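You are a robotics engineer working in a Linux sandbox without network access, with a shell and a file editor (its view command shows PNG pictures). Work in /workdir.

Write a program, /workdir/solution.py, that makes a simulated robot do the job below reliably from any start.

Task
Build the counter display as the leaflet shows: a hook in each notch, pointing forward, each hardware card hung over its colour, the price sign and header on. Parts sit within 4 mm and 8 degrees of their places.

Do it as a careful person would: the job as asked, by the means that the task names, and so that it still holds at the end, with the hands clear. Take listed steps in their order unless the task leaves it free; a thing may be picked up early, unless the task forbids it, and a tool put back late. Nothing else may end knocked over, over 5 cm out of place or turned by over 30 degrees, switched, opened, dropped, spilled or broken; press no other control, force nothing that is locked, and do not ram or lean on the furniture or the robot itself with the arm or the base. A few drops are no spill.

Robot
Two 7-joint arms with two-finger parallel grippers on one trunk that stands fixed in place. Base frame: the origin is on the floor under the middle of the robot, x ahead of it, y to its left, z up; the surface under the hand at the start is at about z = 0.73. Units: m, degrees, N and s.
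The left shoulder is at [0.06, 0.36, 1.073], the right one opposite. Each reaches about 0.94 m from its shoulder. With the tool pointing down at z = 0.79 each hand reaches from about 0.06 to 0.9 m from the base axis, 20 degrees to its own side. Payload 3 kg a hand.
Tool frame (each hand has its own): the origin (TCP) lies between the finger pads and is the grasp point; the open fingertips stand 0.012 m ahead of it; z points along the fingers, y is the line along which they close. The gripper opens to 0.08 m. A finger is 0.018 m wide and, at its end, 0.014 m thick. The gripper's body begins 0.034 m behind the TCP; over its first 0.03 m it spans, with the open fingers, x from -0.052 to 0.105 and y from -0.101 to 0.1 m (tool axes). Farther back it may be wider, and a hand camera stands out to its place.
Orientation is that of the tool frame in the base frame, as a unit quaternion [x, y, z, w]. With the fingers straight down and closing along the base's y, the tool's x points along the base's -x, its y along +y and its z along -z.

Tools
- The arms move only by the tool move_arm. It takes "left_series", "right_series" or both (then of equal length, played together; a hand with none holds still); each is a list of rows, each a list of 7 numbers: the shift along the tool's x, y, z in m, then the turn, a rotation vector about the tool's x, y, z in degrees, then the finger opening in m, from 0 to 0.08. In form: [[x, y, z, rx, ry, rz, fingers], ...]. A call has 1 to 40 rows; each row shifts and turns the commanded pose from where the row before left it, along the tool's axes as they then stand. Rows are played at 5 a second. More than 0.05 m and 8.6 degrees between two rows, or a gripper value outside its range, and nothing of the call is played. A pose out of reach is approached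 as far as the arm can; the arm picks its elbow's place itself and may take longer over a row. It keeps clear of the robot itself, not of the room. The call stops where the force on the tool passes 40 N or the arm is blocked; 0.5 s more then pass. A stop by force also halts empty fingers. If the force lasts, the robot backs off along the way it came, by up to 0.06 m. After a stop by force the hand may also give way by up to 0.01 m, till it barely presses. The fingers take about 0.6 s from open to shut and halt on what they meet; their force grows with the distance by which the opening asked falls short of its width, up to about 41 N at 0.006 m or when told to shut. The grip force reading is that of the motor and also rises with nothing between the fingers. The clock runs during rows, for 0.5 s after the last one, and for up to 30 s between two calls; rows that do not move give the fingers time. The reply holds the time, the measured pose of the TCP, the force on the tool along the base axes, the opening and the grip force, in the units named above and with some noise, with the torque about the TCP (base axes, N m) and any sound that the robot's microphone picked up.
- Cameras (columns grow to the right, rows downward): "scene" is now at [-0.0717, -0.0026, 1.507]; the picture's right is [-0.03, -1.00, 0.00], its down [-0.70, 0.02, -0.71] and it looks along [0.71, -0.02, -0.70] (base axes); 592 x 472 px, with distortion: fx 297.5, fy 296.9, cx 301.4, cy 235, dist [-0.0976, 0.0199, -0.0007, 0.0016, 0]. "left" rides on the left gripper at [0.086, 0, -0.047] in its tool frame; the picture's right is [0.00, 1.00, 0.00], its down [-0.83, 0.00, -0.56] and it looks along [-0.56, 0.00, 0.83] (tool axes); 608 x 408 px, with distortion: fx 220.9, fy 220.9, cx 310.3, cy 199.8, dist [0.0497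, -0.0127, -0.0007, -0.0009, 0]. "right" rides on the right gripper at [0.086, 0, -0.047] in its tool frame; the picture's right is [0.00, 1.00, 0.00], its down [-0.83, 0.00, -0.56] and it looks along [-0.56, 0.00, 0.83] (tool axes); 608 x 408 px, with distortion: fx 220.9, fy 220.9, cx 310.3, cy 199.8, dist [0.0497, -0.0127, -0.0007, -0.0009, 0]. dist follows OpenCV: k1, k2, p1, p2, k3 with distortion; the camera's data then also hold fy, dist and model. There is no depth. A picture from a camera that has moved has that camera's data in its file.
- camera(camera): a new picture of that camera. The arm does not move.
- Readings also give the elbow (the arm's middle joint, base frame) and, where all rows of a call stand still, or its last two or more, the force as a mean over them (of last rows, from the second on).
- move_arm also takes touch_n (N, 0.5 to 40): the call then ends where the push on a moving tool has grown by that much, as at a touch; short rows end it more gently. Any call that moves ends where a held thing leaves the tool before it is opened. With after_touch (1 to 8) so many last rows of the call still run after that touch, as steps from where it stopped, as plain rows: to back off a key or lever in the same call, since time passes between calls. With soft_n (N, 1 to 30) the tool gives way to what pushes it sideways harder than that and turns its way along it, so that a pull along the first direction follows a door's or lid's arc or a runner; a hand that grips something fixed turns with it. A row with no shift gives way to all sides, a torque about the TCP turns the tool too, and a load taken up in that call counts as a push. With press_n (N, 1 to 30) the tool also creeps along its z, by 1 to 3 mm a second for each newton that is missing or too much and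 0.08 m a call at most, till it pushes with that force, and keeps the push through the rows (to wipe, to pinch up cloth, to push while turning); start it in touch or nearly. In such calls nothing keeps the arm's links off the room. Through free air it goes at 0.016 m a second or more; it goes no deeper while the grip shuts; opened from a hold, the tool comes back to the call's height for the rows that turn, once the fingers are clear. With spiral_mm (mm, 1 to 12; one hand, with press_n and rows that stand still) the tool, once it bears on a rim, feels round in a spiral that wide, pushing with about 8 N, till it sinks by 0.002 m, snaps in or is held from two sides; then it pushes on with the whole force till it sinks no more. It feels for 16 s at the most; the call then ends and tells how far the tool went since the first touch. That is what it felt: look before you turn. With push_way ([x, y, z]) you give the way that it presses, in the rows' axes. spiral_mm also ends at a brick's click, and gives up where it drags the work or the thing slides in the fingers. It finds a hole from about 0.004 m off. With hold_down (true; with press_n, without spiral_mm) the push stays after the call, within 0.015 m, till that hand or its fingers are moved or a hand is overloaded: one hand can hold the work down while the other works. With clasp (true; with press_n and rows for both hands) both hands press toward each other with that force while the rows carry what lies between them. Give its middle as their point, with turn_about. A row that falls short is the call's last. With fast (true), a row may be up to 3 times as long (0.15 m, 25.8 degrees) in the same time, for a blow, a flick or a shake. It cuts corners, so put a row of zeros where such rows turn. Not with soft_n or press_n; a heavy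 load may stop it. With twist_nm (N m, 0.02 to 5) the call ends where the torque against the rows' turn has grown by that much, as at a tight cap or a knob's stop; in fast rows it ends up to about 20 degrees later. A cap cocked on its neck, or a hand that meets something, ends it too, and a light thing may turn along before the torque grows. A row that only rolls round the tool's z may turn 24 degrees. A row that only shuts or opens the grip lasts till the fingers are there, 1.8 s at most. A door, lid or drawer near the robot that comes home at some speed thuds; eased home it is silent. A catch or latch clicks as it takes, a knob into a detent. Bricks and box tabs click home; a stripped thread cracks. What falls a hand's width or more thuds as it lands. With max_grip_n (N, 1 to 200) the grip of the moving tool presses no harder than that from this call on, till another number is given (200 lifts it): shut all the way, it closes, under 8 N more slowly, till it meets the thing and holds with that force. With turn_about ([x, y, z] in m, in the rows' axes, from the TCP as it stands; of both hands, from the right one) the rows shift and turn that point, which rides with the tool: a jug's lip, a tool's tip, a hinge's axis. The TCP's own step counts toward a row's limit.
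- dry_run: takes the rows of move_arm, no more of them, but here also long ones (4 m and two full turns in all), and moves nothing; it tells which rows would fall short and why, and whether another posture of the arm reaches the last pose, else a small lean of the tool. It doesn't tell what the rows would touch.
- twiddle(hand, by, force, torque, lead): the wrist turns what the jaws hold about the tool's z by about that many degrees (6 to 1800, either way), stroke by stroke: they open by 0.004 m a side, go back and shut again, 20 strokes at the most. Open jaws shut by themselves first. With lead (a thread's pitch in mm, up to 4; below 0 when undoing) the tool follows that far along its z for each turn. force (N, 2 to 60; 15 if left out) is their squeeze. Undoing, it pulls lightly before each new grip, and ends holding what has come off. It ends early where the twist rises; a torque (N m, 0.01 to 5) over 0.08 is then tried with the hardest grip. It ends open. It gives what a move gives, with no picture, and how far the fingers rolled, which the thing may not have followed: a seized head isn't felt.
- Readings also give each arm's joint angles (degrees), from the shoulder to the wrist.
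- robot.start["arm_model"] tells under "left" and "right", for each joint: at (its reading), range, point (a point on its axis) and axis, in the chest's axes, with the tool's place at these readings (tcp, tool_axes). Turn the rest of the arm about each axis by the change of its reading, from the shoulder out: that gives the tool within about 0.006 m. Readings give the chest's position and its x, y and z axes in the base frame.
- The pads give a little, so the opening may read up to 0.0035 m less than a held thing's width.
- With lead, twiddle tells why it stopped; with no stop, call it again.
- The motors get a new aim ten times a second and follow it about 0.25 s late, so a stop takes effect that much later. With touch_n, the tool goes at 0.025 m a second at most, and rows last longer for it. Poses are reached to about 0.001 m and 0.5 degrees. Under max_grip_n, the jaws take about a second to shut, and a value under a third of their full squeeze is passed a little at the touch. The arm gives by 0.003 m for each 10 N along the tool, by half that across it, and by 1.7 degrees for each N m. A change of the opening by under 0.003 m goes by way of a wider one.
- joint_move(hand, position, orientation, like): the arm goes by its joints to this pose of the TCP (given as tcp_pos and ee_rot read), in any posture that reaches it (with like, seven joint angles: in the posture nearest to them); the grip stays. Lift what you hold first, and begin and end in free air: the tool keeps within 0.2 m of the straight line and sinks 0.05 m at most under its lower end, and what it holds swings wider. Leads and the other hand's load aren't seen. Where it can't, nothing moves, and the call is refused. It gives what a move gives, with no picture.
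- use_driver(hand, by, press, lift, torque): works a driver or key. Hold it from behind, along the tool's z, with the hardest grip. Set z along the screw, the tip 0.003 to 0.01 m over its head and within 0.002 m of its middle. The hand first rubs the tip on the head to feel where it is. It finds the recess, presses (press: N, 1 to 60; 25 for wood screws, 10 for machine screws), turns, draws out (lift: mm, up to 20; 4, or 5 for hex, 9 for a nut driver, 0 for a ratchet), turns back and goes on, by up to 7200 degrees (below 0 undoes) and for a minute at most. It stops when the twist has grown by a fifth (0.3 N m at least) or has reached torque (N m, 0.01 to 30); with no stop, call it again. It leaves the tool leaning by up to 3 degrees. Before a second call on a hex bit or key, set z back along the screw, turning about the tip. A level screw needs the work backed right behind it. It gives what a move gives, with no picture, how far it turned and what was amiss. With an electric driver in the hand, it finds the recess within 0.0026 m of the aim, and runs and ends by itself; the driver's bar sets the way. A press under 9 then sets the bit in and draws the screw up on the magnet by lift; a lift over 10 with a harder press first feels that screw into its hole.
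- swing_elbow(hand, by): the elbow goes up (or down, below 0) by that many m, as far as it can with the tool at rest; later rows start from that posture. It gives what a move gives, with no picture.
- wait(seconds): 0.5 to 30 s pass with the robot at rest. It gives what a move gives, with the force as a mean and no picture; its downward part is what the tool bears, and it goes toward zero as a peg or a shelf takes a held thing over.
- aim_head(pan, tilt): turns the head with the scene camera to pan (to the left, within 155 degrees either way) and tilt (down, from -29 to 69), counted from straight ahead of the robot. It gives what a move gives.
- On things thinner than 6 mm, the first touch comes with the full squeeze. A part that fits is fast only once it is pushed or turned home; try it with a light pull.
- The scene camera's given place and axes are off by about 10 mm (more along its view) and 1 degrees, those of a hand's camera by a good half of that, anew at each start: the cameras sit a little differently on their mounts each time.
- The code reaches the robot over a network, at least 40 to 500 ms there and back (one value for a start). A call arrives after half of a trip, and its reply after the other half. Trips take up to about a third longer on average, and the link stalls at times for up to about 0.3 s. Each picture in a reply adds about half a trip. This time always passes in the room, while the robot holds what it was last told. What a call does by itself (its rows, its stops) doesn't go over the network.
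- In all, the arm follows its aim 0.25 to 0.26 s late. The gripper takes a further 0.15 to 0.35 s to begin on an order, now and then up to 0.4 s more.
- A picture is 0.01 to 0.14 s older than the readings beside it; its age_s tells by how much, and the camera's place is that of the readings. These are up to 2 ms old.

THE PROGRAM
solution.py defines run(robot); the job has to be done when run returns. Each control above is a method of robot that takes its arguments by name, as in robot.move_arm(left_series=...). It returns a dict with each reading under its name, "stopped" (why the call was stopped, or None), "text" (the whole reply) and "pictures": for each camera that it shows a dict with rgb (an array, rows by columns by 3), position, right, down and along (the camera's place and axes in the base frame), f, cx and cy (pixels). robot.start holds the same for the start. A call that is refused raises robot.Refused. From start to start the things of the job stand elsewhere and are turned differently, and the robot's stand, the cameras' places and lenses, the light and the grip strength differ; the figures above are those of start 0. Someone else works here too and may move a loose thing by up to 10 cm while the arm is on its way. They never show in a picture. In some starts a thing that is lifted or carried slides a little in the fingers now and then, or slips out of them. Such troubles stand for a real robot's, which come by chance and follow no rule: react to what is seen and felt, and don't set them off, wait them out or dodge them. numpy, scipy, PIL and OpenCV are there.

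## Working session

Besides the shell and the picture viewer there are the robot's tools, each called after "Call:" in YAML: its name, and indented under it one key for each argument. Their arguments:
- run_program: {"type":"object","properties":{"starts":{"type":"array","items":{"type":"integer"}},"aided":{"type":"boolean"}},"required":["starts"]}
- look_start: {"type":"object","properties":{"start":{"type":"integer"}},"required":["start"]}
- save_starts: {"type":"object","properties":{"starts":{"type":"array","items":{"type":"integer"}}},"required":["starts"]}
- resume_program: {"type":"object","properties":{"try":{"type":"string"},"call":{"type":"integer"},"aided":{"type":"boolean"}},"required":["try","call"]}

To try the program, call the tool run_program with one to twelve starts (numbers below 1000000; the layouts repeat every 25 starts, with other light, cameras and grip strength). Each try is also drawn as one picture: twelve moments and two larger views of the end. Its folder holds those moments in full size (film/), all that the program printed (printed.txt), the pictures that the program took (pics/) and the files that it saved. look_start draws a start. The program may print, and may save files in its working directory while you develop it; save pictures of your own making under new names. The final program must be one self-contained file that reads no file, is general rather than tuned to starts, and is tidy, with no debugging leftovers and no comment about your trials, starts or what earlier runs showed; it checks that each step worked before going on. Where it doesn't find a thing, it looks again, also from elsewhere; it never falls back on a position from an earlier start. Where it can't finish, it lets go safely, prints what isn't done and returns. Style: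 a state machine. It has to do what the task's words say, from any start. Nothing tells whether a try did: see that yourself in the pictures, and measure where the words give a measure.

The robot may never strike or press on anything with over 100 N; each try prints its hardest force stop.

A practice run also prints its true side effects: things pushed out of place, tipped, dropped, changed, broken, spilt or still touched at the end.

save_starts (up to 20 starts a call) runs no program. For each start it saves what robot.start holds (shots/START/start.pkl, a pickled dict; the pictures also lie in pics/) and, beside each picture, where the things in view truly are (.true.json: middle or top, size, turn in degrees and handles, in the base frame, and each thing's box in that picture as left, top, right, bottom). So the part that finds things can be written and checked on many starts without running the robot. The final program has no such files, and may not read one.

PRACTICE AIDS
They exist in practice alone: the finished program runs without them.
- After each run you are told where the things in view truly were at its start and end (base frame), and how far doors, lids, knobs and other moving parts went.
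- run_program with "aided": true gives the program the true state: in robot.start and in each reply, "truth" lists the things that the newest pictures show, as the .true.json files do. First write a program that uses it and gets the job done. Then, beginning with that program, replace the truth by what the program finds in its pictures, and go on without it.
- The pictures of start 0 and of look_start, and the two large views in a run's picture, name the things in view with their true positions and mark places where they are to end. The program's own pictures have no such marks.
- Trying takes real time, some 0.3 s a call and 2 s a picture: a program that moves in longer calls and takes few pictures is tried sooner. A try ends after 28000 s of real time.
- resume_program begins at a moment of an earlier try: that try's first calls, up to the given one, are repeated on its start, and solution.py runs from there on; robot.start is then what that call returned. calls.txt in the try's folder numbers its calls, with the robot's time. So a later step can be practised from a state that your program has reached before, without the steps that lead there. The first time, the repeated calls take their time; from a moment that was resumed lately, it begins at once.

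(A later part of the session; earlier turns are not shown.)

Call:
run_program:
  starts: [125,126,130,132,144,145,133,134]
  aided: true

```text
start 125: the program ran to its end; ended at 1298 s after 723 calls; force stops 0; side effects: none; picture: runs/024_start125/film.png
truly, at the start (base frame, m): display post middle [0.825, 0.21, 0.835], turned -90.0 degrees; display post middle [0.825, 0.29, 0.835], turned -90.0 degrees; display crossbar middle [0.665, -0.03, 0.76], turned -90.0 degrees; display hook middle [0.699, 0.173, 0.752], turned 85.0 degrees; display hook middle [0.886, 0.303, 0.752], turned -176.0 degrees; display hook middle [0.661, 0.362, 0.752], turned -132.0 degrees; display hook middle [0.836, 0.397, 0.752], turned 108.0 degrees; red hardware card middle [0.92, -0.284, 0.739], turned -32.0 degrees; yellow hardware card middle [0.667, -0.393, 0.747], turned 175.0 degrees; blue hardware card middle [0.703, -0.453, 0.748], turned 117.0 degrees; green hardware card middle [0.855, -0.368, 0.747], turned 171.0 degrees; price sign middle [0.625, -0.33, 0.761], turned -90.0 degrees; header sign middle [0.544, 0.102, 0.768], turned -86.0 degrees; counter display board middle [0.725, -0.03, 0.746], turned -90.0 degrees; display plinth middle [0.787, -0.03, 0.766], turned -90.0 degrees
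truly, at the end (base frame, m): display post middle [0.81, -0.18, 0.851], turned -90.0 degrees; display post middle [0.81, 0.12, 0.851], turned -180.0 degrees; display crossbar middle [0.81, -0.031, 0.918], turned -90.0 degrees; display hook middle [0.73, 0.118, 0.752], turned -94.0 degrees; display hook middle [0.781, 0.004, 0.917], turned -90.0 degrees; display hook middle [0.781, -0.133, 0.917], turned -90.0 degrees; display hook middle [0.781, -0.065, 0.917], turned -90.0 degrees; red hardware card middle [0.591, -0.206, 0.747], turned 0.0 degrees; yellow hardware card middle [0.667, -0.393, 0.747], turned 175.0 degrees; blue hardware card middle [0.703, -0.453, 0.748], turned 117.0 degrees; green hardware card middle [0.855, -0.368, 0.747], turned 171.0 degrees; price sign middle [0.748, -0.031, 0.777], turned -90.0 degrees; header sign middle [0.544, 0.102, 0.768], turned -86.0 degrees
lt 1)
  verify #646 t=1111
    follow #648 hook 2v trust 1.1 g/a 4.7 a 1970 e 0.55/488 d 1.0 moved 0.6 2.3 err [ 0.6 -0.7  2.4] (yaw -90.0 tilt 1)
    gauge 2v seat [-0.3 -1.   1.7  0.1 -0.3  0. ] part-seat [ 0.3  0.2 -0.1  1.8 -1.1  1.2] d 0.4 err [ 0.5 -0.7  2.5] (yaw -90.0 tilt 1)
NO ERRAND for hook over red
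  survey #648 t=1111
    follow #682 header 14v trust 0.5 g/a 0.8 a 27501 e 0.57/4579 d 0.5 moved 0.6 0.2 err [0.1 0.6 1.8] (yaw -86.0 tilt 2)
    follow #682 hook 14v trust 0.9 g/a 3.5 a 1961 e 0.51/1171 d 0.5 moved 0.4 0.5 err [0.1 1.  1.6] (yaw -94.0 tilt 180)
  board [725.6 -29.9 741. ] crossbar[ 85  -1 180]; header[-181  133   29]; post[  84 -150  113]; post[ 84 150 112]; price sign[23  0 38]; red card[-134 -175    8]; yellow card[ -58 -362    7]; blue card[ -22 -422    9]; green card[ 130 -337    8]; hook[  5 149  13]; hook[ 56 -34 178]; hook[ 56  33 178]; hook[  56 -103  178]
NO ERRAND for hook over red
  survey #682 t=1197
    follow #713 header 14v trust 0.8 g/a 1.1 a 26005 e 0.56/4793 d 0.5 moved 0.4 0.2 err [-0.1  0.5  1.5] (yaw -86.0 tilt 2)
  board [725.6 -29.9 741. ] crossbar[ 85  -1 180]; header[-182  132   28]; post[  84 -150  113]; post[ 84 150 112]; price sign[23  0 37]; red card[-134 -175    8]; yellow card[ -58 -362    7]; blue card[ -22 -422    9]; green card[ 130 -337    8]; hook[  4 149  14]; hook[ 56 -34 178]; hook[ 56  34 178]; hook[  56 -102  178]
  inspect #713 t=1276
    follow #721 hook 4v trust 1.0 g/a 3.6 a 3862 e 0.52/1154 d 0.6 moved 1.1 0.4 err [ 0.6 -0.1  1.5] (yaw -90.0 tilt 1)
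    follow #721 hook 4v trust 0.8 g/a 3.9 a 4030 e 0.50/1049 d 0.5 moved 1.0 1.0 err [0.3 0.1 1.1] (yaw -90.0 tilt 2)
    follow #721 hook 4v trust 0.9 g/a 4.1 a 5171 e 0.52/1006 d 0.5 moved 0.4 0.5 err [ 0.6 -0.1  1.8] (yaw -90.0 tilt 1)
    gauge 4v seat [-0.7 -0.4 -0.2 -0.  -0.1 -0. ] part-seat [ 0.3 -0.7 -0.   0.2 -0.6  0.4] d 0.6 err [0.1 0.  0.8] (yaw -90.0 tilt 0)
    gauge 4v seat [-0.2 -0.8  1.  -0.1 -0.6 -0.1] part-seat [ 0.1 -0.6  0.   1.6 -1.1  0.7] d 0.4 err [ 0.4 -0.2  1.7] (yaw -90.0 tilt 1)
    gauge 4v seat [-0.1 -0.8  0.9 -0.1 -0.6 -0.1] part-seat [-0.  -0.6 -0.4  0.9 -2.6 -0.2] d 0.4 err [ 0.4 -0.2  1.2] (yaw -90.0 tilt 2)
    gauge 4v seat [ 0.1 -0.8  0.9 -0.  -0.6 -0.1] part-seat [ 0.2  0.5  0.2 -0.3 -0.8  0.3] d 0.4 err [ 0.7 -0.1  1.8] (yaw -90.0 tilt 1)
  finish #721 t=1291
Not done: hook over red, red card, yellow card, blue card, green card, header
end t=1298 real 2039 cpu 404 mem 405 calls 723 pics 230 troubles 2

start 126: the program ran to its end; ended at 1136 s after 758 calls; force stops 0; side effects: none; picture: runs/024_start126/film.png
truly, at the start (base frame, m): display post middle [0.825, 0.11, 0.835], turned -90.0 degrees; display post middle [0.825, 0.19, 0.835], turned -90.0 degrees; display crossbar middle [0.665, -0.13, 0.76], turned -90.0 degrees; display hook middle [0.8, 0.275, 0.752], turned -58.0 degrees; display hook middle [0.72, 0.153, 0.752], turned -105.0 degrees; display hook middle [0.666, 0.401, 0.742], turned -137.0 degrees; display hook middle [0.581, 0.172, 0.752], turned 176.0 degrees; red hardware card middle [0.665, -0.352, 0.747], turned -11.0 degrees; yellow hardware card middle [0.912, -0.348, 0.742], turned -157.0 degrees; blue hardware card middle [0.853, -0.411, 0.747], turned -20.0 degrees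; green hardware card middle [0.594, -0.497, 0.747], turned 90.0 degrees; price sign middle [0.625, -0.43, 0.761], turned -90.0 degrees; header sign middle [0.575, -0.251, 0.773], turned 87.0 degrees; counter display board middle [0.725, -0.13, 0.746], turned -90.0 degrees; display plinth middle [0.787, -0.13, 0.766], turned -90.0 degrees
truly, at the end (base frame, m): display post middle [0.81, -0.28, 0.851], turned -90.0 degrees; display post middle [0.81, 0.02, 0.851], turned -90.0 degrees; display crossbar middle [0.809, -0.131, 0.918], turned 90.0 degrees; display hook middle [0.78, -0.096, 0.916], turned -90.0 degrees; display hook middle [0.78, -0.164, 0.916], turned -90.0 degrees; display hook middle [0.78, -0.029, 0.916], turned -90.0 degrees; display hook middle [0.78, -0.233, 0.916], turned -90.0 degrees; red hardware card middle [0.775, -0.029, 0.87], turned 90.0 degrees; yellow hardware card middle [0.775, -0.096, 0.87], turned 89.0 degrees; blue hardware card middle [0.775, -0.164, 0.87], turned 89.0 degrees; green hardware card middle [0.774, -0.233, 0.87], turned 90.0 degrees; price sign middle [0.749, -0.129, 0.777], turned -90.0 degrees; header sign middle [0.808, -0.129, 0.959], turned 90.0 degrees
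eft (tilt 60 az -93 cam +0.9) -> header (tilt 60 az -90 cam +0.9) real 1652 cpu 152
  approach #715 t=1069
    follow #720 header 1v trust 2.9 g/a 4.0 a 3550 e 0.84/657 d 0.5 moved 1.1 0.2 err [-0.5  0.4  0.7] (yaw 87.0 tilt 0)
    follow #722 header 2v trust 3.0 g/a 4.2 a 8671 e 0.85/1393 d 0.3 moved 0.3 0.0 err [-0.5  0.4  1. ] (yaw 87.0 tilt 0)
    hand #730 1v trust 3.2 g/a 4.0 a 6720 e 0.88/721 d 1.1 slid [ 0.2  0.  -0.1 -0.1 -0.3  0.1] err [0.1 1.3 1.7] (yaw 87.0 tilt 0)
  carry #730 t=1094
    hand #734 1v trust 2.4 g/a 3.4 a 6740 e 0.76/713 d 1.2 slid [-0.7  0.   0.1  0.  -0.2 -0. ] err [-0.   0.8  1.7] (yaw 90.0 tilt 0)
  watch #734 t=1099
    observer dist 235 elev 31 az -161 along-y 0.81
    hand #737 2v trust 2.3 g/a 3.0 a 19924 e 0.74/1902 d 1.0 slid [-0.5 -0.3  0.5 -0.1 -0.2 -0.2] err [0.1 0.3 1.7] (yaw 90.0 tilt 0)
    gauge 2v seat [-2.5  0.1 -0.  -0.  -0.   0.2] part-seat [ 0.6 -1.9 47.4  0.2  0.2 -0.3] d 0.7 err [0.1 0.1 2. ] (yaw 90.0 tilt 0)
    hand #743 2v trust 2.4 g/a 3.2 a 18213 e 0.75/1833 d 1.0 slid [ 0.2 -0.  -0.   0.  -0.1  0. ] err [-0.   0.9  2.1] (yaw 90.0 tilt 0)
    gauge 2v seat [-2.5  0.2  0.2 -0.  -0.   0.1] part-seat [-1.5 -1.3 25.1 -0.   0.1 -0.2] d 0.7 err [0.  0.8 1.9] (yaw 90.0 tilt 0)
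    touch #747 short [ 1.   0.8 20.8] F [ 0.4 -0.8  0.2] [3. 1. 3.]
    hand #749 2v trust 2.5 g/a 3.3 a 16217 e 0.77/1725 d 1.0 slid [ 0.1  0.   0.5  0.1 -0.1  0.1] err [-0.5  0.3  1.4] (yaw 90.0 tilt 0)
    gauge 2v seat [-1.3  0.2 -0.1 -0.  -0.   0.1] part-seat [-0.3  0.5  0.9 -0.1 -0.4 -0.1] d 0.7 err [-0.6  0.5  1.4] (yaw 90.0 tilt 0)
  true_up #749 t=1117
  verify #754 t=1129
    follow #756 header 2v trust 2.0 g/a 2.9 a 14112 e 0.69/2050 d 0.6 moved 2.9 1.3 err [-0.3  0.9  2.6] (yaw 90.0 tilt 3)
    gauge 2v seat [-0.3  0.4  0.5 -0.  -0.   0.5] part-seat [-2.1  1.6  1.3  0.1 -3.5 -0.6] d 0.4 err [-0.4  0.8  2.5] (yaw 90.0 tilt 3)
    follow #756 red card 2v trust 1.1 g/a 1.3 a 1683 e 0.50/554 d 1.2 moved 1.4 0.4 err [-0.2  0.5  1.4] (yaw 90.0 tilt 2)
    follow #756 yellow card 2v trust 1.7 g/a 1.7 a 1658 e 0.57/603 d 1.3 moved 1.5 0.3 err [-1.4  0.6  1.9] (yaw 89.0 tilt 2)
    follow #756 blue card 2v trust 1.5 g/a 1.5 a 1753 e 0.56/623 d 1.8 moved 3.3 1.0 err [-0.8  2.2  2.9] (yaw 89.0 tilt 2)
    follow #756 green card 2v trust 1.0 g/a 1.3 a 2076 e 0.51/659 d 1.3 moved 1.5 1.8 err [-1.3  0.7  1.3] (yaw 90.0 tilt 2)
  finish #756 t=1129
The display is built.
end t=1136 real 1756 cpu 158 mem 378 calls 758 pics 232 troubles 1

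start 130: the program ran to its end; ended at 1583 s after 893 calls; force stops 0; side effects: none; picture: runs/024_start130/film.png
truly, at the start (base frame, m): display post middle [0.825, 0.21, 0.835], turned -90.0 degrees; display post middle [0.825, 0.29, 0.835], turned -90.0 degrees; display crossbar middle [0.665, -0.03, 0.76], turned -90.0 degrees; display hook middle [0.529, 0.207, 0.738], turned -113.0 degrees; display hook middle [0.63, 0.349, 0.752], turned -99.0 degrees; display hook middle [0.793, 0.405, 0.752], turned 84.0 degrees; display hook middle [0.887, 0.284, 0.76], turned -36.0 degrees; red hardware card middle [0.823, -0.221, 0.772], turned -10.0 degrees; yellow hardware card middle [0.541, -0.244, 0.743], turned 13.0 degrees; blue hardware card middle [0.709, -0.189, 0.747], turned 0.0 degrees; green hardware card middle [0.909, -0.372, 0.743], turned -14.0 degrees; price sign middle [0.625, -0.33, 0.761], turned -90.0 degrees; header sign middle [0.626, 0.088, 0.773], turned -91.0 degrees; counter display board middle [0.725, -0.03, 0.746], turned -90.0 degrees; display plinth middle [0.787, -0.03, 0.766], turned -90.0 degrees
truly, at the end (base frame, m): display post middle [0.809, -0.18, 0.852], turned 0.0 degrees; display post middle [0.809, 0.12, 0.852], turned -90.0 degrees; display crossbar middle [0.809, -0.031, 0.918], turned -90.0 degrees; display hook middle [0.779, 0.003, 0.915], turned -90.0 degrees; display hook middle [0.779, -0.133, 0.915], turned -90.0 degrees; display hook middle [0.779, -0.064, 0.915], turned -90.0 degrees; display hook middle [0.779, 0.071, 0.915], turned -90.0 degrees; red hardware card middle [0.775, 0.071, 0.87], turned -92.0 degrees; yellow hardware card middle [0.774, 0.003, 0.87],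 turned 90.0 degrees; blue hardware card middle [0.775, -0.064, 0.87], turned 90.0 degrees; green hardware card middle [0.774, -0.133, 0.87], turned 90.0 degrees; price sign middle [0.748, -0.03, 0.777], turned -90.0 degrees; header sign middle [0.807, -0.031, 0.959], turned -90.0 degrees
v trust 2.4 g/a 4.1 a 25641 e 0.77/673 d 0.3 moved 0.1 0.0 err [-0.2  2.   0.4] (yaw -120.0 tilt 0)
    hand #858 1v trust -1.2 g/a -1.0 a 5686 e 0.79/201 d 1.1 slid [ 0.2  0.  -0.2  0.1  0.1  0.1] err [1.1 1.3 0.7] (yaw -120.0 tilt 0)
    observer dist 248 elev 21 az 141 along-y 0.92
    hand #861 2v trust 1.8 g/a 1.4 a 16619 e 0.74/1116 d 1.0 slid [ 1.1 -0.3 -0.6  0.   0.   0.2] err [-0.   0.4  1.4] (yaw -120.0 tilt 0)
  carry #861 t=1527
    hand #866 1v trust -1.7 g/a -1.6 a 5980 e 0.81/201 d 1.1 slid [-0.1 -0.4 -0.3  0.1  0.1  0.1] err [0.1 2.  0.6] (yaw -90.0 tilt 0)
    observer dist 249 elev 21 az -179 along-y 0.93
    hand #869 2v trust 1.2 g/a 0.8 a 16595 e 0.73/1116 d 1.0 slid [-0.2 -0.3 -0.1  0.2  0.1  0.2] err [0.1 1.2 1.6] (yaw -90.0 tilt 0)
  watch #869 t=1540
    observer dist 243 elev 1 az 141 along-y 0.78
    hand #872 2v trust 1.2 g/a 0.2 a 15917 e 0.87/842 d 1.0 slid [ 0.3 -0.3 -0.4  0.2  0.1  0.2] err [0.2 1.7 1.4] (yaw -90.0 tilt 0)
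    gauge 2v seat [-0.5  0.1 -0.4  0.  -0.   0. ] part-seat [ 0.8  0.2 46.8 -0.3 -0.1 -0.3] d 0.7 err [0.1 1.4 1.2] (yaw -90.0 tilt 0)
    hand #878 2v trust 2.0 g/a 1.2 a 17449 e 0.84/950 d 1.0 slid [ 0.1 -0.  -0.3  0.1  0.1  0.1] err [-0.1  1.4  1.1] (yaw -90.0 tilt 0)
    gauge 2v seat [-1.1  0.  -0.4  0.  -0.   0.3] part-seat [ 0.3  1.1 26.5 -0.2 -0.1 -0.6] d 0.7 err [-0.1  1.2  0.9] (yaw -90.0 tilt 0)
    touch #882 short [ 0.2 -0.1 20.3] F [0.6 0.4 0.9] [ 3. -2. -2.]
    hand #884 2v trust 2.7 g/a 2.0 a 19280 e 0.80/1226 d 1.0 slid [-0.5  0.   0.  -0.  -0.2  0.1] err [0.2 1.4 1.1] (yaw -90.0 tilt 0)
    gauge 2v seat [ 0.   0.3 -0.1  0.  -0.   0. ] part-seat [-0.6 -0.3  0.5  0.  -0.3  0.1] d 0.7 err [0.1 1.1 1.3] (yaw -90.0 tilt 0)
  true_up #884 t=1562
  verify #889 t=1575
    follow #891 header 2v trust 2.2 g/a 3.1 a 23545 e 0.72/1362 d 0.8 moved 1.8 0.9 err [0.2 0.8 1.6] (yaw -90.0 tilt 4)
    gauge 2v seat [-1.3 -0.2 -0.   0.  -0.   0. ] part-seat [-2.2 -0.1  0.9  0.  -0.5  0. ] d 0.6 err [-0.7  0.8  1.7] (yaw -90.0 tilt 4)
    follow #891 red card 2v trust 2.4 g/a 2.2 a 7125 e 0.67/927 d 1.3 moved 0.8 2.7 err [1.3 0.7 1.6] (yaw -92.0 tilt 2)
    follow #891 yellow card 2v trust 2.5 g/a 2.1 a 3972 e 0.68/792 d 1.2 moved 1.5 0.4 err [-1.6  0.2 -0.1] (yaw 90.0 tilt 2)
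    follow #891 blue card 2v trust 2.5 g/a 2.0 a 2563 e 0.69/661 d 1.2 moved 0.8 0.1 err [-1.1 -0.5  1.3] (yaw 90.0 tilt 2)
  finish #891 t=1575
The display is built.
end t=1582 real 2268 cpu 201 mem 377 calls 893 pics 271 troubles 2

start 132: the program ran to its end; ended at 1725 s after 1033 calls; force stops 0; side effects: none; picture: runs/024_start132/film.png
truly, at the start (base frame, m): display post middle [0.825, 0.21, 0.835], turned -90.0 degrees; display post middle [0.825, 0.29, 0.835], turned -90.0 degrees; display crossbar middle [0.665, -0.03, 0.76], turned -90.0 degrees; display hook middle [0.941, 0.294, 0.742], turned 40.0 degrees; display hook middle [0.715, 0.37, 0.752], turned 46.0 degrees; display hook middle [0.663, 0.224, 0.752], turned -173.0 degrees; display hook middle [0.618, 0.263, 0.752], turned -173.0 degrees; red hardware card middle [0.885, -0.27, 0.747], turned 155.0 degrees; yellow hardware card middle [0.746, -0.325, 0.749], turned -111.0 degrees; blue hardware card middle [0.659, -0.304, 0.747], turned -2.0 degrees; green hardware card middle [0.878, -0.405, 0.747], turned -123.0 degrees; price sign middle [0.625, -0.33, 0.761], turned -90.0 degrees; header sign middle [0.563, -0.203, 0.773], turned -87.0 degrees; counter display board middle [0.725, -0.03, 0.746], turned -90.0 degrees; display plinth middle [0.787, -0.03, 0.766], turned -90.0 degrees
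truly, at the end (base frame, m): display post middle [0.809, -0.18, 0.852], turned 0.0 degrees; display post middle [0.808, 0.12, 0.852], turned -90.0 degrees; display crossbar middle [0.807, -0.03, 0.918], turned -90.0 degrees; display hook middle [0.778, 0.071, 0.915], turned -90.0 degrees; display hook middle [0.778, -0.065, 0.915], turned -90.0 degrees; display hook middle [0.778, -0.132, 0.915], turned -90.0 degrees; display hook middle [0.778, 0.003, 0.915], turned -90.0 degrees; red hardware card middle [0.772, 0.072, 0.869], turned 89.0 degrees; yellow hardware card middle [0.773, 0.003, 0.87], turned 89.0 degrees; blue hardware card middle [0.773, -0.065, 0.87], turned 89.0 degrees; green hardware card middle [0.772, -0.132, 0.869], turned 89.0 degrees; price sign middle [0.748, -0.031, 0.777], turned -90.0 degrees; header sign middle [0.806, -0.031, 0.959], turned -90.0 degrees
8 err [-0.9 -0.8 -0.4] (yaw -87.0 tilt 0)
    hand #1006 1v trust 3.0 g/a 3.3 a 6775 e 0.86/448 d 3.4 slid [-1.2 -0.  -0.5  0.   1.   0. ] err [ 0.3 -1.5  0.1] (yaw -87.0 tilt 1)
    hand #1006 1v trust 3.0 g/a 3.3 a 6772 e 0.86/449 d 3.4 slid [-0.7 -0.  -0.1 -0.   0.4 -0. ] err [ 0.3 -2.   0.5] (yaw -87.0 tilt 1)
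  carry #1006 t=1679
    hand #1009 1v trust 2.2 g/a 4.2 a 6902 e 0.74/452 d 3.7 slid [-0.3  0.  -0.1 -0.1 -0.4  0.1] err [ 0.5 -2.2  0.3] (yaw -90.0 tilt 1)
  watch #1009 t=1684
    observer dist 236 elev 32 az 161 along-y 0.81
    hand #1012 2v trust 2.1 g/a 3.2 a 19786 e 0.71/1625 d 1.3 slid [ 2.  -0.3 -0.3 -0.1 -1.   0.2] err [ 0.2  0.1 -0.1] (yaw -90.0 tilt 1)
    gauge 2v seat [-1.2  0.7 -0.6 -0.  -0.  -0.1] part-seat [-0.3  0.8 47.3 -1.2  0.1  0.2] d 0.7 err [ 0.3 -0.2  0.1] (yaw -90.0 tilt 1)
    hand #1018 2v trust 2.3 g/a 3.0 a 18126 e 0.74/1548 d 1.3 slid [ 0.1 -0.   0.2  0.  -0.3 -0.2] err [0.7 0.3 0.2] (yaw -90.0 tilt 0)
    gauge 2v seat [-0.4  1.  -0.6 -0.  -0.  -0.2] part-seat [ 0.3  0.8 25.8 -0.1 -0.3 -0.1] d 0.8 err [0.7 0.1 0.6] (yaw -90.0 tilt 0)
    touch #1022 short [-1.  -1.1 21. ] F [ 1.1 -0.8  0.3] [-6. -1.  3.]
    hand #1024 2v trust 2.7 g/a 3.3 a 16210 e 0.80/1442 d 1.3 slid [-2.   0.   0.2  0.  -0.   0. ] err [ 0.5 -1.1 -0.8] (yaw -90.0 tilt 1)
    hand #1024 2v trust 2.7 g/a 3.3 a 16114 e 0.80/1467 d 1.3 slid [-0.5 -0.   0.1 -0.  -0.  -0. ] err [ 0.5 -1.3 -1.2] (yaw -90.0 tilt 1)
    gauge 2v seat [-0.9  0.2 -0.6 -0.  -0.  -0.3] part-seat [-0.3 -1.   1.   0.3 -0.5  0.1] d 0.8 err [ 0.5 -0.5  0.8] (yaw -90.0 tilt 1)
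  true_up #1024 t=1704
  verify #1029 t=1718
    follow #1031 header 2v trust 1.5 g/a 2.9 a 13183 e 0.61/1839 d 1.2 moved 2.1 1.5 err [ 0.8 -0.1 -2. ] (yaw -90.0 tilt 4)
    gauge 2v seat [-1.3  0.8  0.1 -0.  -0.  -0.1] part-seat [-1.5 -0.9 -0.1 -0.2 -1.   0.4] d 0.5 err [1.  0.3 0.5] (yaw -90.0 tilt 4)
    follow #1031 red card 2v trust 1.4 g/a 1.6 a 2382 e 0.52/753 d 1.3 moved 1.1 0.3 err [-0.1 -1.3  2.6] (yaw 89.0 tilt 2)
    follow #1031 yellow card 2v trust 1.9 g/a 2.2 a 2092 e 0.59/704 d 1.2 moved 0.7 1.1 err [-0.5 -0.3  2. ] (yaw 89.0 tilt 1)
    follow #1031 blue card 2v trust 0.6 g/a 1.1 a 1863 e 0.45/611 d 1.3 moved 1.1 0.7 err [-0.  -0.4  2. ] (yaw 89.0 tilt 2)
    follow #1031 green card 2v trust 0.0 g/a 0.5 a 1720 e 0.44/542 d 1.5 moved 0.9 1.2 err [-0.2 -0.2  2.7] (yaw 89.0 tilt 1)
  finish #1031 t=1718
The display is built.
end t=1725 real 2605 cpu 231 mem 379 calls 1033 pics 327 troubles 2

start 144: the program ran to its end; ended at 663 s after 369 calls; force stops 0; side effects: none; picture: runs/024_start144/film.png
truly, at the start (base frame, m): display post middle [0.825, 0.11, 0.835], turned -90.0 degrees; display post middle [0.825, 0.19, 0.835], turned -90.0 degrees; display crossbar middle [0.703, -0.16, 0.756], turned -89.0 degrees; display hook middle [0.593, 0.14, 0.752], turned -75.0 degrees; display hook middle [0.927, 0.208, 0.746], turned 94.0 degrees; display hook middle [0.745, 0.119, 0.752], turned -7.0 degrees; display hook middle [0.75, 0.265, 0.752], turned 5.0 degrees; red hardware card middle [0.6, -0.341, 0.747], turned 106.0 degrees; yellow hardware card middle [0.592, -0.476, 0.747], turned -143.0 degrees; blue hardware card middle [0.536, -0.362, 0.743], turned -162.0 degrees; green hardware card middle [0.738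, -0.549, 0.747], turned -107.0 degrees; price sign middle [0.625, -0.43, 0.761], turned -90.0 degrees; header sign middle [0.6, -0.13, 0.773], turned -90.0 degrees; counter display board middle [0.725, -0.13, 0.746], turned -90.0 degrees; display plinth middle [0.787, -0.13, 0.766], turned -90.0 degrees
truly, at the end (base frame, m): display post middle [0.81, -0.28, 0.851], turned 0.0 degrees; display post middle [0.81, 0.02, 0.851], turned -90.0 degrees; display crossbar middle [0.697, -0.097, 0.752], turned -90.0 degrees; display hook middle [0.593, 0.14, 0.752], turned -75.0 degrees; display hook middle [0.927, 0.208, 0.746], turned 94.0 degrees; display hook middle [0.745, 0.119, 0.752], turned -7.0 degrees; display hook middle [0.75, 0.265, 0.752], turned 5.0 degrees; red hardware card middle [0.6, -0.341, 0.747], turned 106.0 degrees; yellow hardware card middle [0.592, -0.476, 0.747], turned -143.0 degrees; blue hardware card middle [0.536, -0.362, 0.743], turned -162.0 degrees; green hardware card middle [0.738, -0.549, 0.747], turned -107.0 degrees; price sign middle [0.625, -0.43, 0.761], turned -90.0 degrees; header sign middle [0.6, -0.13, 0.773], turned -90.0 degrees
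4 e 0.77/731 d 1.0 slid [ 0.3 -0.  -0.2 -0.1  0.1  0.2] err [ 1.1 -0.3  0. ] (yaw -90.0 tilt 0)
    gauge 2v seat [-0.2  0.9 -0.3 -0.   0.1 -0.1] part-seat [ 0.7 -0.1  1.5  0.2  0.1 -0. ] d 0.7 err [ 1.1 -0.3  0.2] (yaw -90.0 tilt 0)
  verify #286 t=520
    follow #288 post 2v trust 2.2 g/a 3.4 a 7860 e 0.72/961 d 0.7 moved 1.3 1.2 err [0.5 0.4 0.9] (yaw -90.0 tilt 0)
    gauge 2v seat [-0.6  1.2 -0.6  0.   0.2 -0. ] part-seat [ 0.1  0.4  1.6 -0.1 -0.1  1.1] d 0.4 err [0.3 0.4 1. ] (yaw -90.0 tilt 0)
NO ERRAND for price sign
  survey #288 t=520
    follow #323 hook 14v trust 0.9 g/a 4.0 a 2281 e 0.52/1077 d 0.5 moved 0.4 0.7 err [0.1 0.5 0.1] (yaw -7.0 tilt 0)
    follow #323 hook 14v trust 0.5 g/a 3.2 a 2079 e 0.45/1071 d 0.6 moved 0.2 0.2 err [-0.1  0.7  0.1] (yaw 5.0 tilt 0)
    search price sign 14 views none lost 
  board [ 725.  -130.9  740.1] crossbar[-28  33  12]; header[-126    0   33]; post[  85 -151  112]; post[ 85 150 112]; price signlost; red card[-125 -212    7]; yellow card[-133 -346    7]; blue card[-189 -232    3]; green card[  13 -419    8]; hook[-133  270   12]; hook[202 339   7]; hook[ 20 250  12]; hook[ 24 397  12]
NO ERRAND for price sign
  survey #323 t=577
    follow #355 hook 14v trust 0.9 g/a 3.8 a 2464 e 0.51/1150 d 0.6 moved 0.3 0.3 err [0.4 0.5 0.1] (yaw -7.0 tilt 0)
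    follow #355 hook 14v trust 0.4 g/a 3.3 a 2322 e 0.44/1104 d 0.6 moved 0.2 0.1 err [0.  0.7 0.1] (yaw 5.0 tilt 0)
    search price sign 14 views none lost 
  board [ 725.  -130.9  740.1] crossbar[-28  33  12]; header[-126    0   33]; post[  85 -151  112]; post[ 85 150 112]; price signlost; red card[-125 -212    7]; yellow card[-134 -347    7]; blue card[-189 -232    3]; green card[  13 -420    8]; hook[-133  271   12]; hook[202 339   7]; hook[ 20 250  12]; hook[ 24 397  12]
  inspect #355 t=632
    search price sign 4 views trust 0.0 g/a 0.3 a 914 e 0.66/289 d 0.9 [-101 -300   21] err [-1.7 -0.3  0.3] (yaw -90.0 tilt 0)
    search price sign 6 views none lost 
    gauge 6v seat [-0.4 -0.3  0.1 -0.2  0.3 -0. ] part-seat [-0.8 -0.5  1.1  0.3 -0.2  0.6] d 0.5 err [-0.9 -1.6  1.3] (yaw 0.0 tilt 0)
    gauge 6v seat [ 0.  -0.3 -0.8 -0.2  0.2 -0. ] part-seat [-0.3  0.5  2.   0.2 -0.2  2. ] d 0.4 err [ 0.5 -0.6  1.2] (yaw -90.0 tilt 0)
  finish #368 t=658
Not done: price sign, crossbar, hook over green, hook over blue, hook over yellow, hook over red, red card, yellow card, blue card, green card, header
end t=662 real 1071 cpu 178 mem 432 calls 369 pics 146 troubles 0

start 145: the program ran to its end; ended at 1696 s after 858 calls; force stops 0; side effects: none; picture: runs/024_start145/film.png
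truly, at the start (base frame, m): display post middle [0.825, 0.21, 0.835], turned -90.0 degrees; display post middle [0.825, 0.29, 0.835], turned -90.0 degrees; display crossbar middle [0.665, -0.03, 0.76], turned -90.0 degrees; display hook middle [0.603, 0.336, 0.752], turned -69.0 degrees; display hook middle [0.536, 0.057, 0.742], turned 13.0 degrees; display hook middle [0.875, 0.223, 0.752], turned 176.0 degrees; display hook middle [0.593, 0.26, 0.752], turned 66.0 degrees; red hardware card middle [0.629, -0.401, 0.747], turned -68.0 degrees; yellow hardware card middle [0.901, -0.403, 0.746], turned -51.0 degrees; blue hardware card middle [0.77, -0.252, 0.747], turned -26.0 degrees; green hardware card middle [0.68, -0.232, 0.747], turned 100.0 degrees; price sign middle [0.625, -0.33, 0.761], turned -90.0 degrees; header sign middle [0.569, -0.16, 0.773], turned 89.0 degrees; counter display board middle [0.725, -0.03, 0.746], turned -90.0 degrees; display plinth middle [0.787, -0.03, 0.766], turned -90.0 degrees
truly, at the end (base frame, m): display post middle [0.81, -0.18, 0.852], turned -90.0 degrees; display post middle [0.81, 0.12, 0.852], turned -90.0 degrees; display crossbar middle [0.809, -0.03, 0.919], turned -90.0 degrees; display hook middle [0.78, 0.003, 0.916], turned -90.0 degrees; display hook middle [0.78, 0.072, 0.915], turned -90.0 degrees; display hook middle [0.78, -0.132, 0.915], turned -90.0 degrees; display hook middle [0.78, -0.064, 0.915], turned -90.0 degrees; red hardware card middle [0.776, 0.073, 0.87], turned 92.0 degrees; yellow hardware card middle [0.992, -0.441, 0.737], turned -48.0 degrees; blue hardware card middle [0.774, -0.064, 0.87], turned 91.0 degrees; green hardware card middle [0.775, -0.132, 0.87], turned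 91.0 degrees; price sign middle [0.748, -0.03, 0.777], turned -90.0 degrees; header sign middle [0.712, 0.295, 0.773], turned -150.0 degrees
/a 2.7 a 42227 e 0.73/489 d 0.9 slid [ 1.7 -0.  -1.8  0.1 -2.4  0.2] err [-1.7 -0.8  1.4] (yaw 90.0 tilt 1)
    hand #826 1v trust 3.0 g/a 2.9 a 39171 e 0.77/484 d 0.8 slid [ 0.4  0.1  3.  -0.8  3.1 -0.7] err [-0.5 -0.4  1.4] (yaw 90.0 tilt 1)
  watch #826 t=1632
    observer dist 269 elev 20 az 94 along-y 0.94
    hand #829 2v trust 2.8 g/a 2.7 a 39704 e 0.74/683 d 0.8 slid [-0.2  0.2 -0.   0.1  0.   0. ] err [-0.6 -0.7  1.2] (yaw 90.0 tilt 1)
    gauge 2v seat [ 4.   0.2 -0.4  1.6 -6.1  0.7] part-seat [-60.2  -0.1  18.6  -2.2   5.5  -0.9] d 0.6 err [-0.6 -0.7  1.1] (yaw 90.0 tilt 1)
    hand #835 2v trust 3.0 g/a 2.7 a 39415 e 0.76/692 d 0.8 slid [ 0.3  0.  -0.  -0.   0.2 -0.2] err [-1.  -0.6  1.5] (yaw 91.0 tilt 1)
    gauge 2v seat [ 3.2  0.4 -1.1  1.4 -5.8  0.8] part-seat [-42.7  -0.7   9.6  -1.5   5.9  -0.1] d 0.6 err [-1.  -0.7  1.5] (yaw 91.0 tilt 1)
    hand #841 2v trust 2.8 g/a 3.0 a 34847 e 0.73/668 d 0.8 slid [-0.2 -0.   0.1  0.1 -0.3  0.2] err [-0.9 -0.3  0.8] (yaw 91.0 tilt 1)
    gauge 2v seat [ 3.3  1.3 -1.   2.5 -5.8  1.1] part-seat [-3.3 -1.9  0.9 -2.3  6.1 -0.5] d 0.7 err [-0.8 -0.3  0.8] (yaw 91.0 tilt 1)
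  verify #844 t=1666
    follow #846 green card 2v trust 2.9 g/a 2.7 a 15608 e 0.75/810 d 0.3 moved 1.2 1.8 err [-1.1 -0.9  1.2] (yaw 91.0 tilt 2)
    gauge 2v seat [ 3.8  0.1 -1.4  1.3 -6.4  1.2] part-seat [-3.1 -0.3 -0.4 -2.1  4.7 -0.2] d 0.3 err [-1.1 -0.8  1.2] (yaw 91.0 tilt 2)
  inspect #846 t=1666
    follow #856 hook 4v trust 1.7 g/a 4.1 a 2369 e 0.64/698 d 0.6 moved 1.6 1.8 err [-0.2 -0.6  1.9] (yaw -90.0 tilt 4)
    follow #856 blue card 4v trust 1.8 g/a 1.2 a 5280 e 0.69/1483 d 0.5 moved 3.4 0.6 err [-0.2 -0.5  1.3] (yaw 91.0 tilt 3)
    gauge 4v seat [-0.4  0.3  0.6  0.1  0.3  0.1] part-seat [-0.5  0.6 -1.8  1.  -0.7  0.1] d 0.7 err [-0.6  0.3 -0.4] (yaw -90.0 tilt 0)
    gauge 4v seat [-0.5 -0.4  1.5  0.1 -3.6  0.1] part-seat [-0.3 -0.3  0.5  2.8 -0.5  0.8] d 0.5 err [-0.3 -0.4  1.9] (yaw -90.0 tilt 4)
    gauge 4v seat [ 4.2  0.5 -0.9  0.3 -6.7  0.1] part-seat [-1.6  0.1 -0.1 -1.4  4.7  2. ] d 0.5 err [ 0.1 -1.   2.2] (yaw 92.0 tilt 2)
    gauge 4v seat [ 3.8  0.7 -1.5  0.9 -6.4  0.4] part-seat [-3.2 -0.7 -0.4  1.7  5.2  0.7] d 0.4 err [-0.  -0.6  1.1] (yaw 91.0 tilt 3)
    gauge 4v seat [ 4.3 -0.1 -1.6  1.  -7.1  1.2] part-seat [-3.5  0.2 -0.  -1.9  6.   0.3] d 0.4 err [-1.  -0.6  1.3] (yaw 91.0 tilt 2)
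  finish #856 t=1687
Not done: yellow card, header
end t=1696 real 2206 cpu 187 mem 374 calls 858 pics 267 troubles 3

start 133: the program ran to its end; ended at 1209 s after 780 calls; force stops 0; side effects: none; picture: runs/024_start133/film.png
truly, at the start (base frame, m): display post middle [0.825, 0.21, 0.835], turned -90.0 degrees; display post middle [0.825, 0.29, 0.835], turned -90.0 degrees; display crossbar middle [0.647, -0.028, 0.76], turned -93.0 degrees; display hook middle [0.675, 0.202, 0.752], turned 71.0 degrees; display hook middle [0.758, 0.29, 0.752], turned 8.0 degrees; display hook middle [0.599, 0.37, 0.752], turned -105.0 degrees; display hook middle [0.784, 0.453, 0.742], turned -83.0 degrees; red hardware card middle [0.904, -0.287, 0.745], turned 127.0 degrees; yellow hardware card middle [0.886, -0.178, 0.747], turned -9.0 degrees; blue hardware card middle [0.895, -0.362, 0.747], turned 134.0 degrees; green hardware card middle [0.548, -0.22, 0.745], turned 91.0 degrees; price sign middle [0.625, -0.33, 0.761], turned -90.0 degrees; header sign middle [0.589, -0.006, 0.773], turned -90.0 degrees; counter display board middle [0.725, -0.03, 0.746], turned -90.0 degrees; display plinth middle [0.787, -0.03, 0.766], turned -90.0 degrees
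truly, at the end (base frame, m): display post middle [0.809, -0.18, 0.852], turned -90.0 degrees; display post middle [0.809, 0.12, 0.852], turned -90.0 degrees; display crossbar middle [0.809, -0.03, 0.918], turned -90.0 degrees; display hook middle [0.779, -0.132, 0.915], turned -90.0 degrees; display hook middle [0.779, 0.003, 0.915], turned -90.0 degrees; display hook middle [0.779, -0.064, 0.915], turned -90.0 degrees; display hook middle [0.779, 0.072, 0.915], turned -90.0 degrees; red hardware card middle [0.774, 0.072, 0.87], turned 90.0 degrees; yellow hardware card middle [0.774, 0.003, 0.87], turned 90.0 degrees; blue hardware card middle [0.773, -0.064, 0.87], turned 88.0 degrees; green hardware card middle [0.775, -0.132, 0.87], turned 90.0 degrees; price sign middle [0.748, -0.031, 0.777], turned -90.0 degrees; header sign middle [0.807, -0.031, 0.959], turned -90.0 degrees
.  -0.1] err [-0.4  6.7 -1.9] (yaw -90.0 tilt 0)
    observer dist 250 elev 36 az -178 along-y 0.81
    hand #752 2v trust 2.3 g/a 2.6 a 15974 e 0.73/1642 d 1.2 slid [-0.5 -0.1  0.3  0.   0.  -0. ] err [-0.5  3.1 -0.7] (yaw -90.0 tilt 0)
  watch #752 t=1166
    observer dist 244 elev 1 az 141 along-y 0.77
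    hand #755 2v trust 2.0 g/a 1.4 a 18157 e 0.78/1432 d 1.2 slid [-0.6  0.   0.7  0.  -0.1 -0. ] err [-0.3  3.4 -1.2] (yaw -90.0 tilt 0)
    gauge 2v seat [-1.4  1.4 -1.  -0.  -0.   0.4] part-seat [ 0.2 -2.1 48.2 -0.4 -0.   0.1] d 0.7 err [-0.3  3.   0.3] (yaw -90.0 tilt 0)
    hand #761 2v trust 2.6 g/a 2.1 a 18063 e 0.78/1468 d 1.0 slid [-1.8 -0.   0.9  0.1  0.4 -0.1] err [-0.3  3.6 -0.5] (yaw -90.0 tilt 0)
    gauge 2v seat [-0.7  1.4 -1.  -0.  -0.   0.3] part-seat [ 0.6  0.3 25.6 -0.  -0.1 -0.4] d 0.7 err [-0.2  3.5  0.6] (yaw -90.0 tilt 0)
    touch #765 short [ 0.4  0.1 21.2] F [-0.4  0.6  0.8] [-15.  -6.   1.]
    hand #767 2v trust 2.4 g/a 2.7 a 17475 e 0.74/1651 d 1.1 slid [-0.1 -0.  -1.9  0.   0.1 -0. ] err [0.3 1.6 1.9] (yaw -90.0 tilt 0)
    hand #767 2v trust 2.3 g/a 2.6 a 17261 e 0.74/1660 d 1.1 slid [-0.1  0.  -0.2  0.   0.   0. ] err [0.3 1.4 2. ] (yaw -90.0 tilt 0)
    gauge 2v seat [ 0.2  0.2  0.4 -0.  -0.   0.3] part-seat [ 0.2 -0.8  0.5 -0.  -0.1 -0.3] d 0.7 err [0.3 1.1 2. ] (yaw -90.0 tilt 0)
  true_up #767 t=1184
  verify #772 t=1196
    follow #774 header 2v trust 1.1 g/a 2.1 a 16602 e 0.53/2012 d 0.8 moved 0.6 1.2 err [1.8 0.6 1.8] (yaw -90.0 tilt 4)
    gauge 2v seat [-1.2 -0.3  0.8 -0.  -0.   0.3] part-seat [-0.1  0.  -0.1  0.3 -3.4  0.9] d 0.5 err [1.5 0.5 1.8] (yaw -90.0 tilt 4)
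    follow #774 red card 2v trust 1.6 g/a 1.6 a 5255 e 0.56/830 d 1.3 moved 0.6 0.5 err [-0.4  0.4  2.1] (yaw 90.0 tilt 2)
    follow #774 yellow card 2v trust 1.1 g/a 1.5 a 3735 e 0.46/811 d 1.3 moved 0.5 1.9 err [-0.4  0.6  1. ] (yaw 90.0 tilt 2)
    follow #774 blue card 2v trust 0.3 g/a 0.4 a 2724 e 0.52/719 d 1.3 moved 0.8 0.5 err [-0.6  0.1  1.9] (yaw 88.0 tilt 2)
    follow #774 green card 2v trust -0.7 g/a -0.2 a 2071 e 0.42/603 d 1.3 moved 0.7 1.6 err [-0.5 -0.6  1.9] (yaw 90.0 tilt 2)
    follow #774 green card 2v trust -0.7 g/a -0.2 a 2071 e 0.42/603 d 1.3 moved 0.7 1.6 err [-0.5 -0.6  1.9] (yaw 90.0 tilt 2)
    follow #779 green card 3v trust 1.2 g/a 1.2 a 8388 e 0.56/1076 d 0.6 moved 0.7 0.8 err [-0.6  0.4  1.7] (yaw 90.0 tilt 2)
  finish #779 t=1206
The display is built.
end t=1209 real 1826 cpu 173 mem 405 calls 780 pics 244 troubles 0

start 134: the program ran to its end; ended at 1223 s after 691 calls; force stops 0; side effects: none; picture: runs/024_start134/film.png
truly, at the start (base frame, m): display post middle [0.825, 0.11, 0.835], turned -90.0 degrees; display post middle [0.825, 0.19, 0.835], turned -90.0 degrees; display crossbar middle [0.693, -0.019, 0.758], turned 88.0 degrees; display hook middle [0.558, 0.007, 0.752], turned -172.0 degrees; display hook middle [0.877, 0.16, 0.752], turned 5.0 degrees; display hook middle [0.683, 0.199, 0.752], turned 68.0 degrees; display hook middle [0.609, 0.139, 0.752], turned 86.0 degrees; red hardware card middle [0.895, -0.476, 0.747], turned -145.0 degrees; yellow hardware card middle [0.565, -0.411, 0.747], turned 118.0 degrees; blue hardware card middle [0.628, -0.528, 0.747], turned 144.0 degrees; green hardware card middle [0.768, -0.506, 0.747], turned 3.0 degrees; price sign middle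 [0.625, -0.43, 0.761], turned -90.0 degrees; header sign middle [0.6, -0.13, 0.773], turned -90.0 degrees; counter display board middle [0.725, -0.13, 0.746], turned -90.0 degrees
truly, at the end (base frame, m): display post middle [0.809, -0.28, 0.852], turned -90.0 degrees; display post middle [0.809, 0.02, 0.852], turned -90.0 degrees; display crossbar middle [0.808, -0.131, 0.918], turned 90.0 degrees; display hook middle [0.779, -0.232, 0.915], turned -90.0 degrees; display hook middle [0.779, -0.029, 0.915], turned -90.0 degrees; display hook middle [0.779, -0.097, 0.915], turned -90.0 degrees; display hook middle [0.779, -0.166, 0.915], turned -90.0 degrees; red hardware card middle [0.775, -0.029, 0.87], turned 89.0 degrees; yellow hardware card middle [0.773, -0.097, 0.87], turned 87.0 degrees; blue hardware card middle [0.773, -0.165, 0.87], turned 87.0 degrees; green hardware card middle [0.774, -0.233, 0.87], turned 90.0 degrees; price sign middle [0.748, -0.131, 0.777], turned -90.0 degrees; header sign middle [0.807, -0.131, 0.959], turned -90.0 degrees
lid [ 0.1  0.  -1.1  0.  -0.4  0. ] err [-0.5  0.3  0.4] (yaw -90.0 tilt 0)
  carry #660 t=1169
    hand #664 1v trust 1.5 g/a 1.8 a 4523 e 0.78/99 d 2.0 slid [-0.1 -0.  -0.4  0.   0.2  0. ] err [ 0.5  0.2 -1. ] (yaw -90.0 tilt 1)
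  watch #664 t=1175
    observer dist 240 elev 16 az 161 along-y 0.91
    hand #667 2v trust 2.2 g/a 1.6 a 17477 e 0.76/1130 d 1.4 slid [ 0.9  0.1 -2.2 -0.1 -0.5  0. ] err [ 0.3 -0.9  0.5] (yaw -90.0 tilt 1)
    hand #667 2v trust 2.2 g/a 1.7 a 17390 e 0.76/1137 d 1.4 slid [-0.1 -0.  -0.2 -0.   0.  -0. ] err [ 0.3 -0.8  0.7] (yaw -90.0 tilt 1)
    gauge 2v seat [-2.7 -0.5  0.2  0.  -0.  -0.4] part-seat [ 0.1 -1.5 47.7  0.6  0.2  0.1] d 0.7 err [ 0.3 -1.1  0.8] (yaw -90.0 tilt 1)
    hand #673 2v trust 1.8 g/a 1.9 a 16847 e 0.65/1150 d 1.4 slid [-0.4  0.   0.1  0.1 -0.   0. ] err [ 0.3 -1.   0.7] (yaw -90.0 tilt 0)
    gauge 2v seat [-3.6 -0.5  0.1  0.  -0.   0. ] part-seat [ 1.   0.3 25.7  0.2  0.2 -0.3] d 0.7 err [ 0.3 -1.3  0.6] (yaw -90.0 tilt 0)
    touch #677 short [ 0.3 -0.3 20.9] F [-0.3 -0.1  0.6] [ 1. -1.  3.]
    hand #679 2v trust 1.8 g/a 2.0 a 13034 e 0.66/804 d 1.4 slid [ 0.5  0.  -0.8  0.1  0.1  0. ] err [-0.4 -1.6  1.4] (yaw -90.0 tilt 0)
    gauge 2v seat [-2.9 -0.2  0.3  0.  -0.  -0.6] part-seat [-0.4 -0.7  1.2  0.1 -0.1  0.3] d 0.7 err [-0.4 -1.   1.3] (yaw -90.0 tilt 0)
  true_up #679 t=1196
  verify #684 t=1210
    follow #686 header 2v trust 1.7 g/a 2.1 a 15844 e 0.64/1614 d 1.3 moved 1.6 1.8 err [ 0.2 -1.   1.5] (yaw -90.0 tilt 4)
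    gauge 2v seat [-2.4  0.3  0.5  0.  -0.  -0.5] part-seat [-1.4 -0.8  1.1 -0.1 -3.7  0.4] d 0.5 err [ 0.2 -0.6  1.5] (yaw -90.0 tilt 4)
    follow #686 red card 2v trust 1.9 g/a 1.9 a 3705 e 0.59/787 d 1.2 moved 1.7 0.8 err [ 0.3 -1.1  0.6] (yaw 89.0 tilt 2)
    follow #686 yellow card 2v trust 2.2 g/a 2.5 a 3434 e 0.64/800 d 1.0 moved 0.8 0.6 err [ 1.1 -1.3  0.5] (yaw 87.0 tilt 2)
    follow #686 blue card 2v trust 0.8 g/a 0.7 a 3840 e 0.58/851 d 0.9 moved 2.5 1.2 err [ 1.9 -2.7  1.7] (yaw 87.0 tilt 2)
    follow #686 green card 2v trust 0.4 g/a 0.5 a 1974 e 0.56/421 d 1.5 moved 1.8 4.8 err [-0.6 -1.3  0.8] (yaw 90.0 tilt 2)
    follow #686 green card 2v trust 0.4 g/a 0.5 a 1974 e 0.56/421 d 1.5 moved 1.8 4.8 err [-0.6 -1.3  0.8] (yaw 90.0 tilt 2)
    follow #690 green card 3v trust 1.1 g/a 1.2 a 5044 e 0.53/880 d 0.7 moved 1.4 0.8 err [-0.1 -0.4  0.8] (yaw 90.0 tilt 2)
  finish #690 t=1220
The display is built.
end t=1223 real 1859 cpu 189 mem 433 calls 691 pics 214 troubles 1
```

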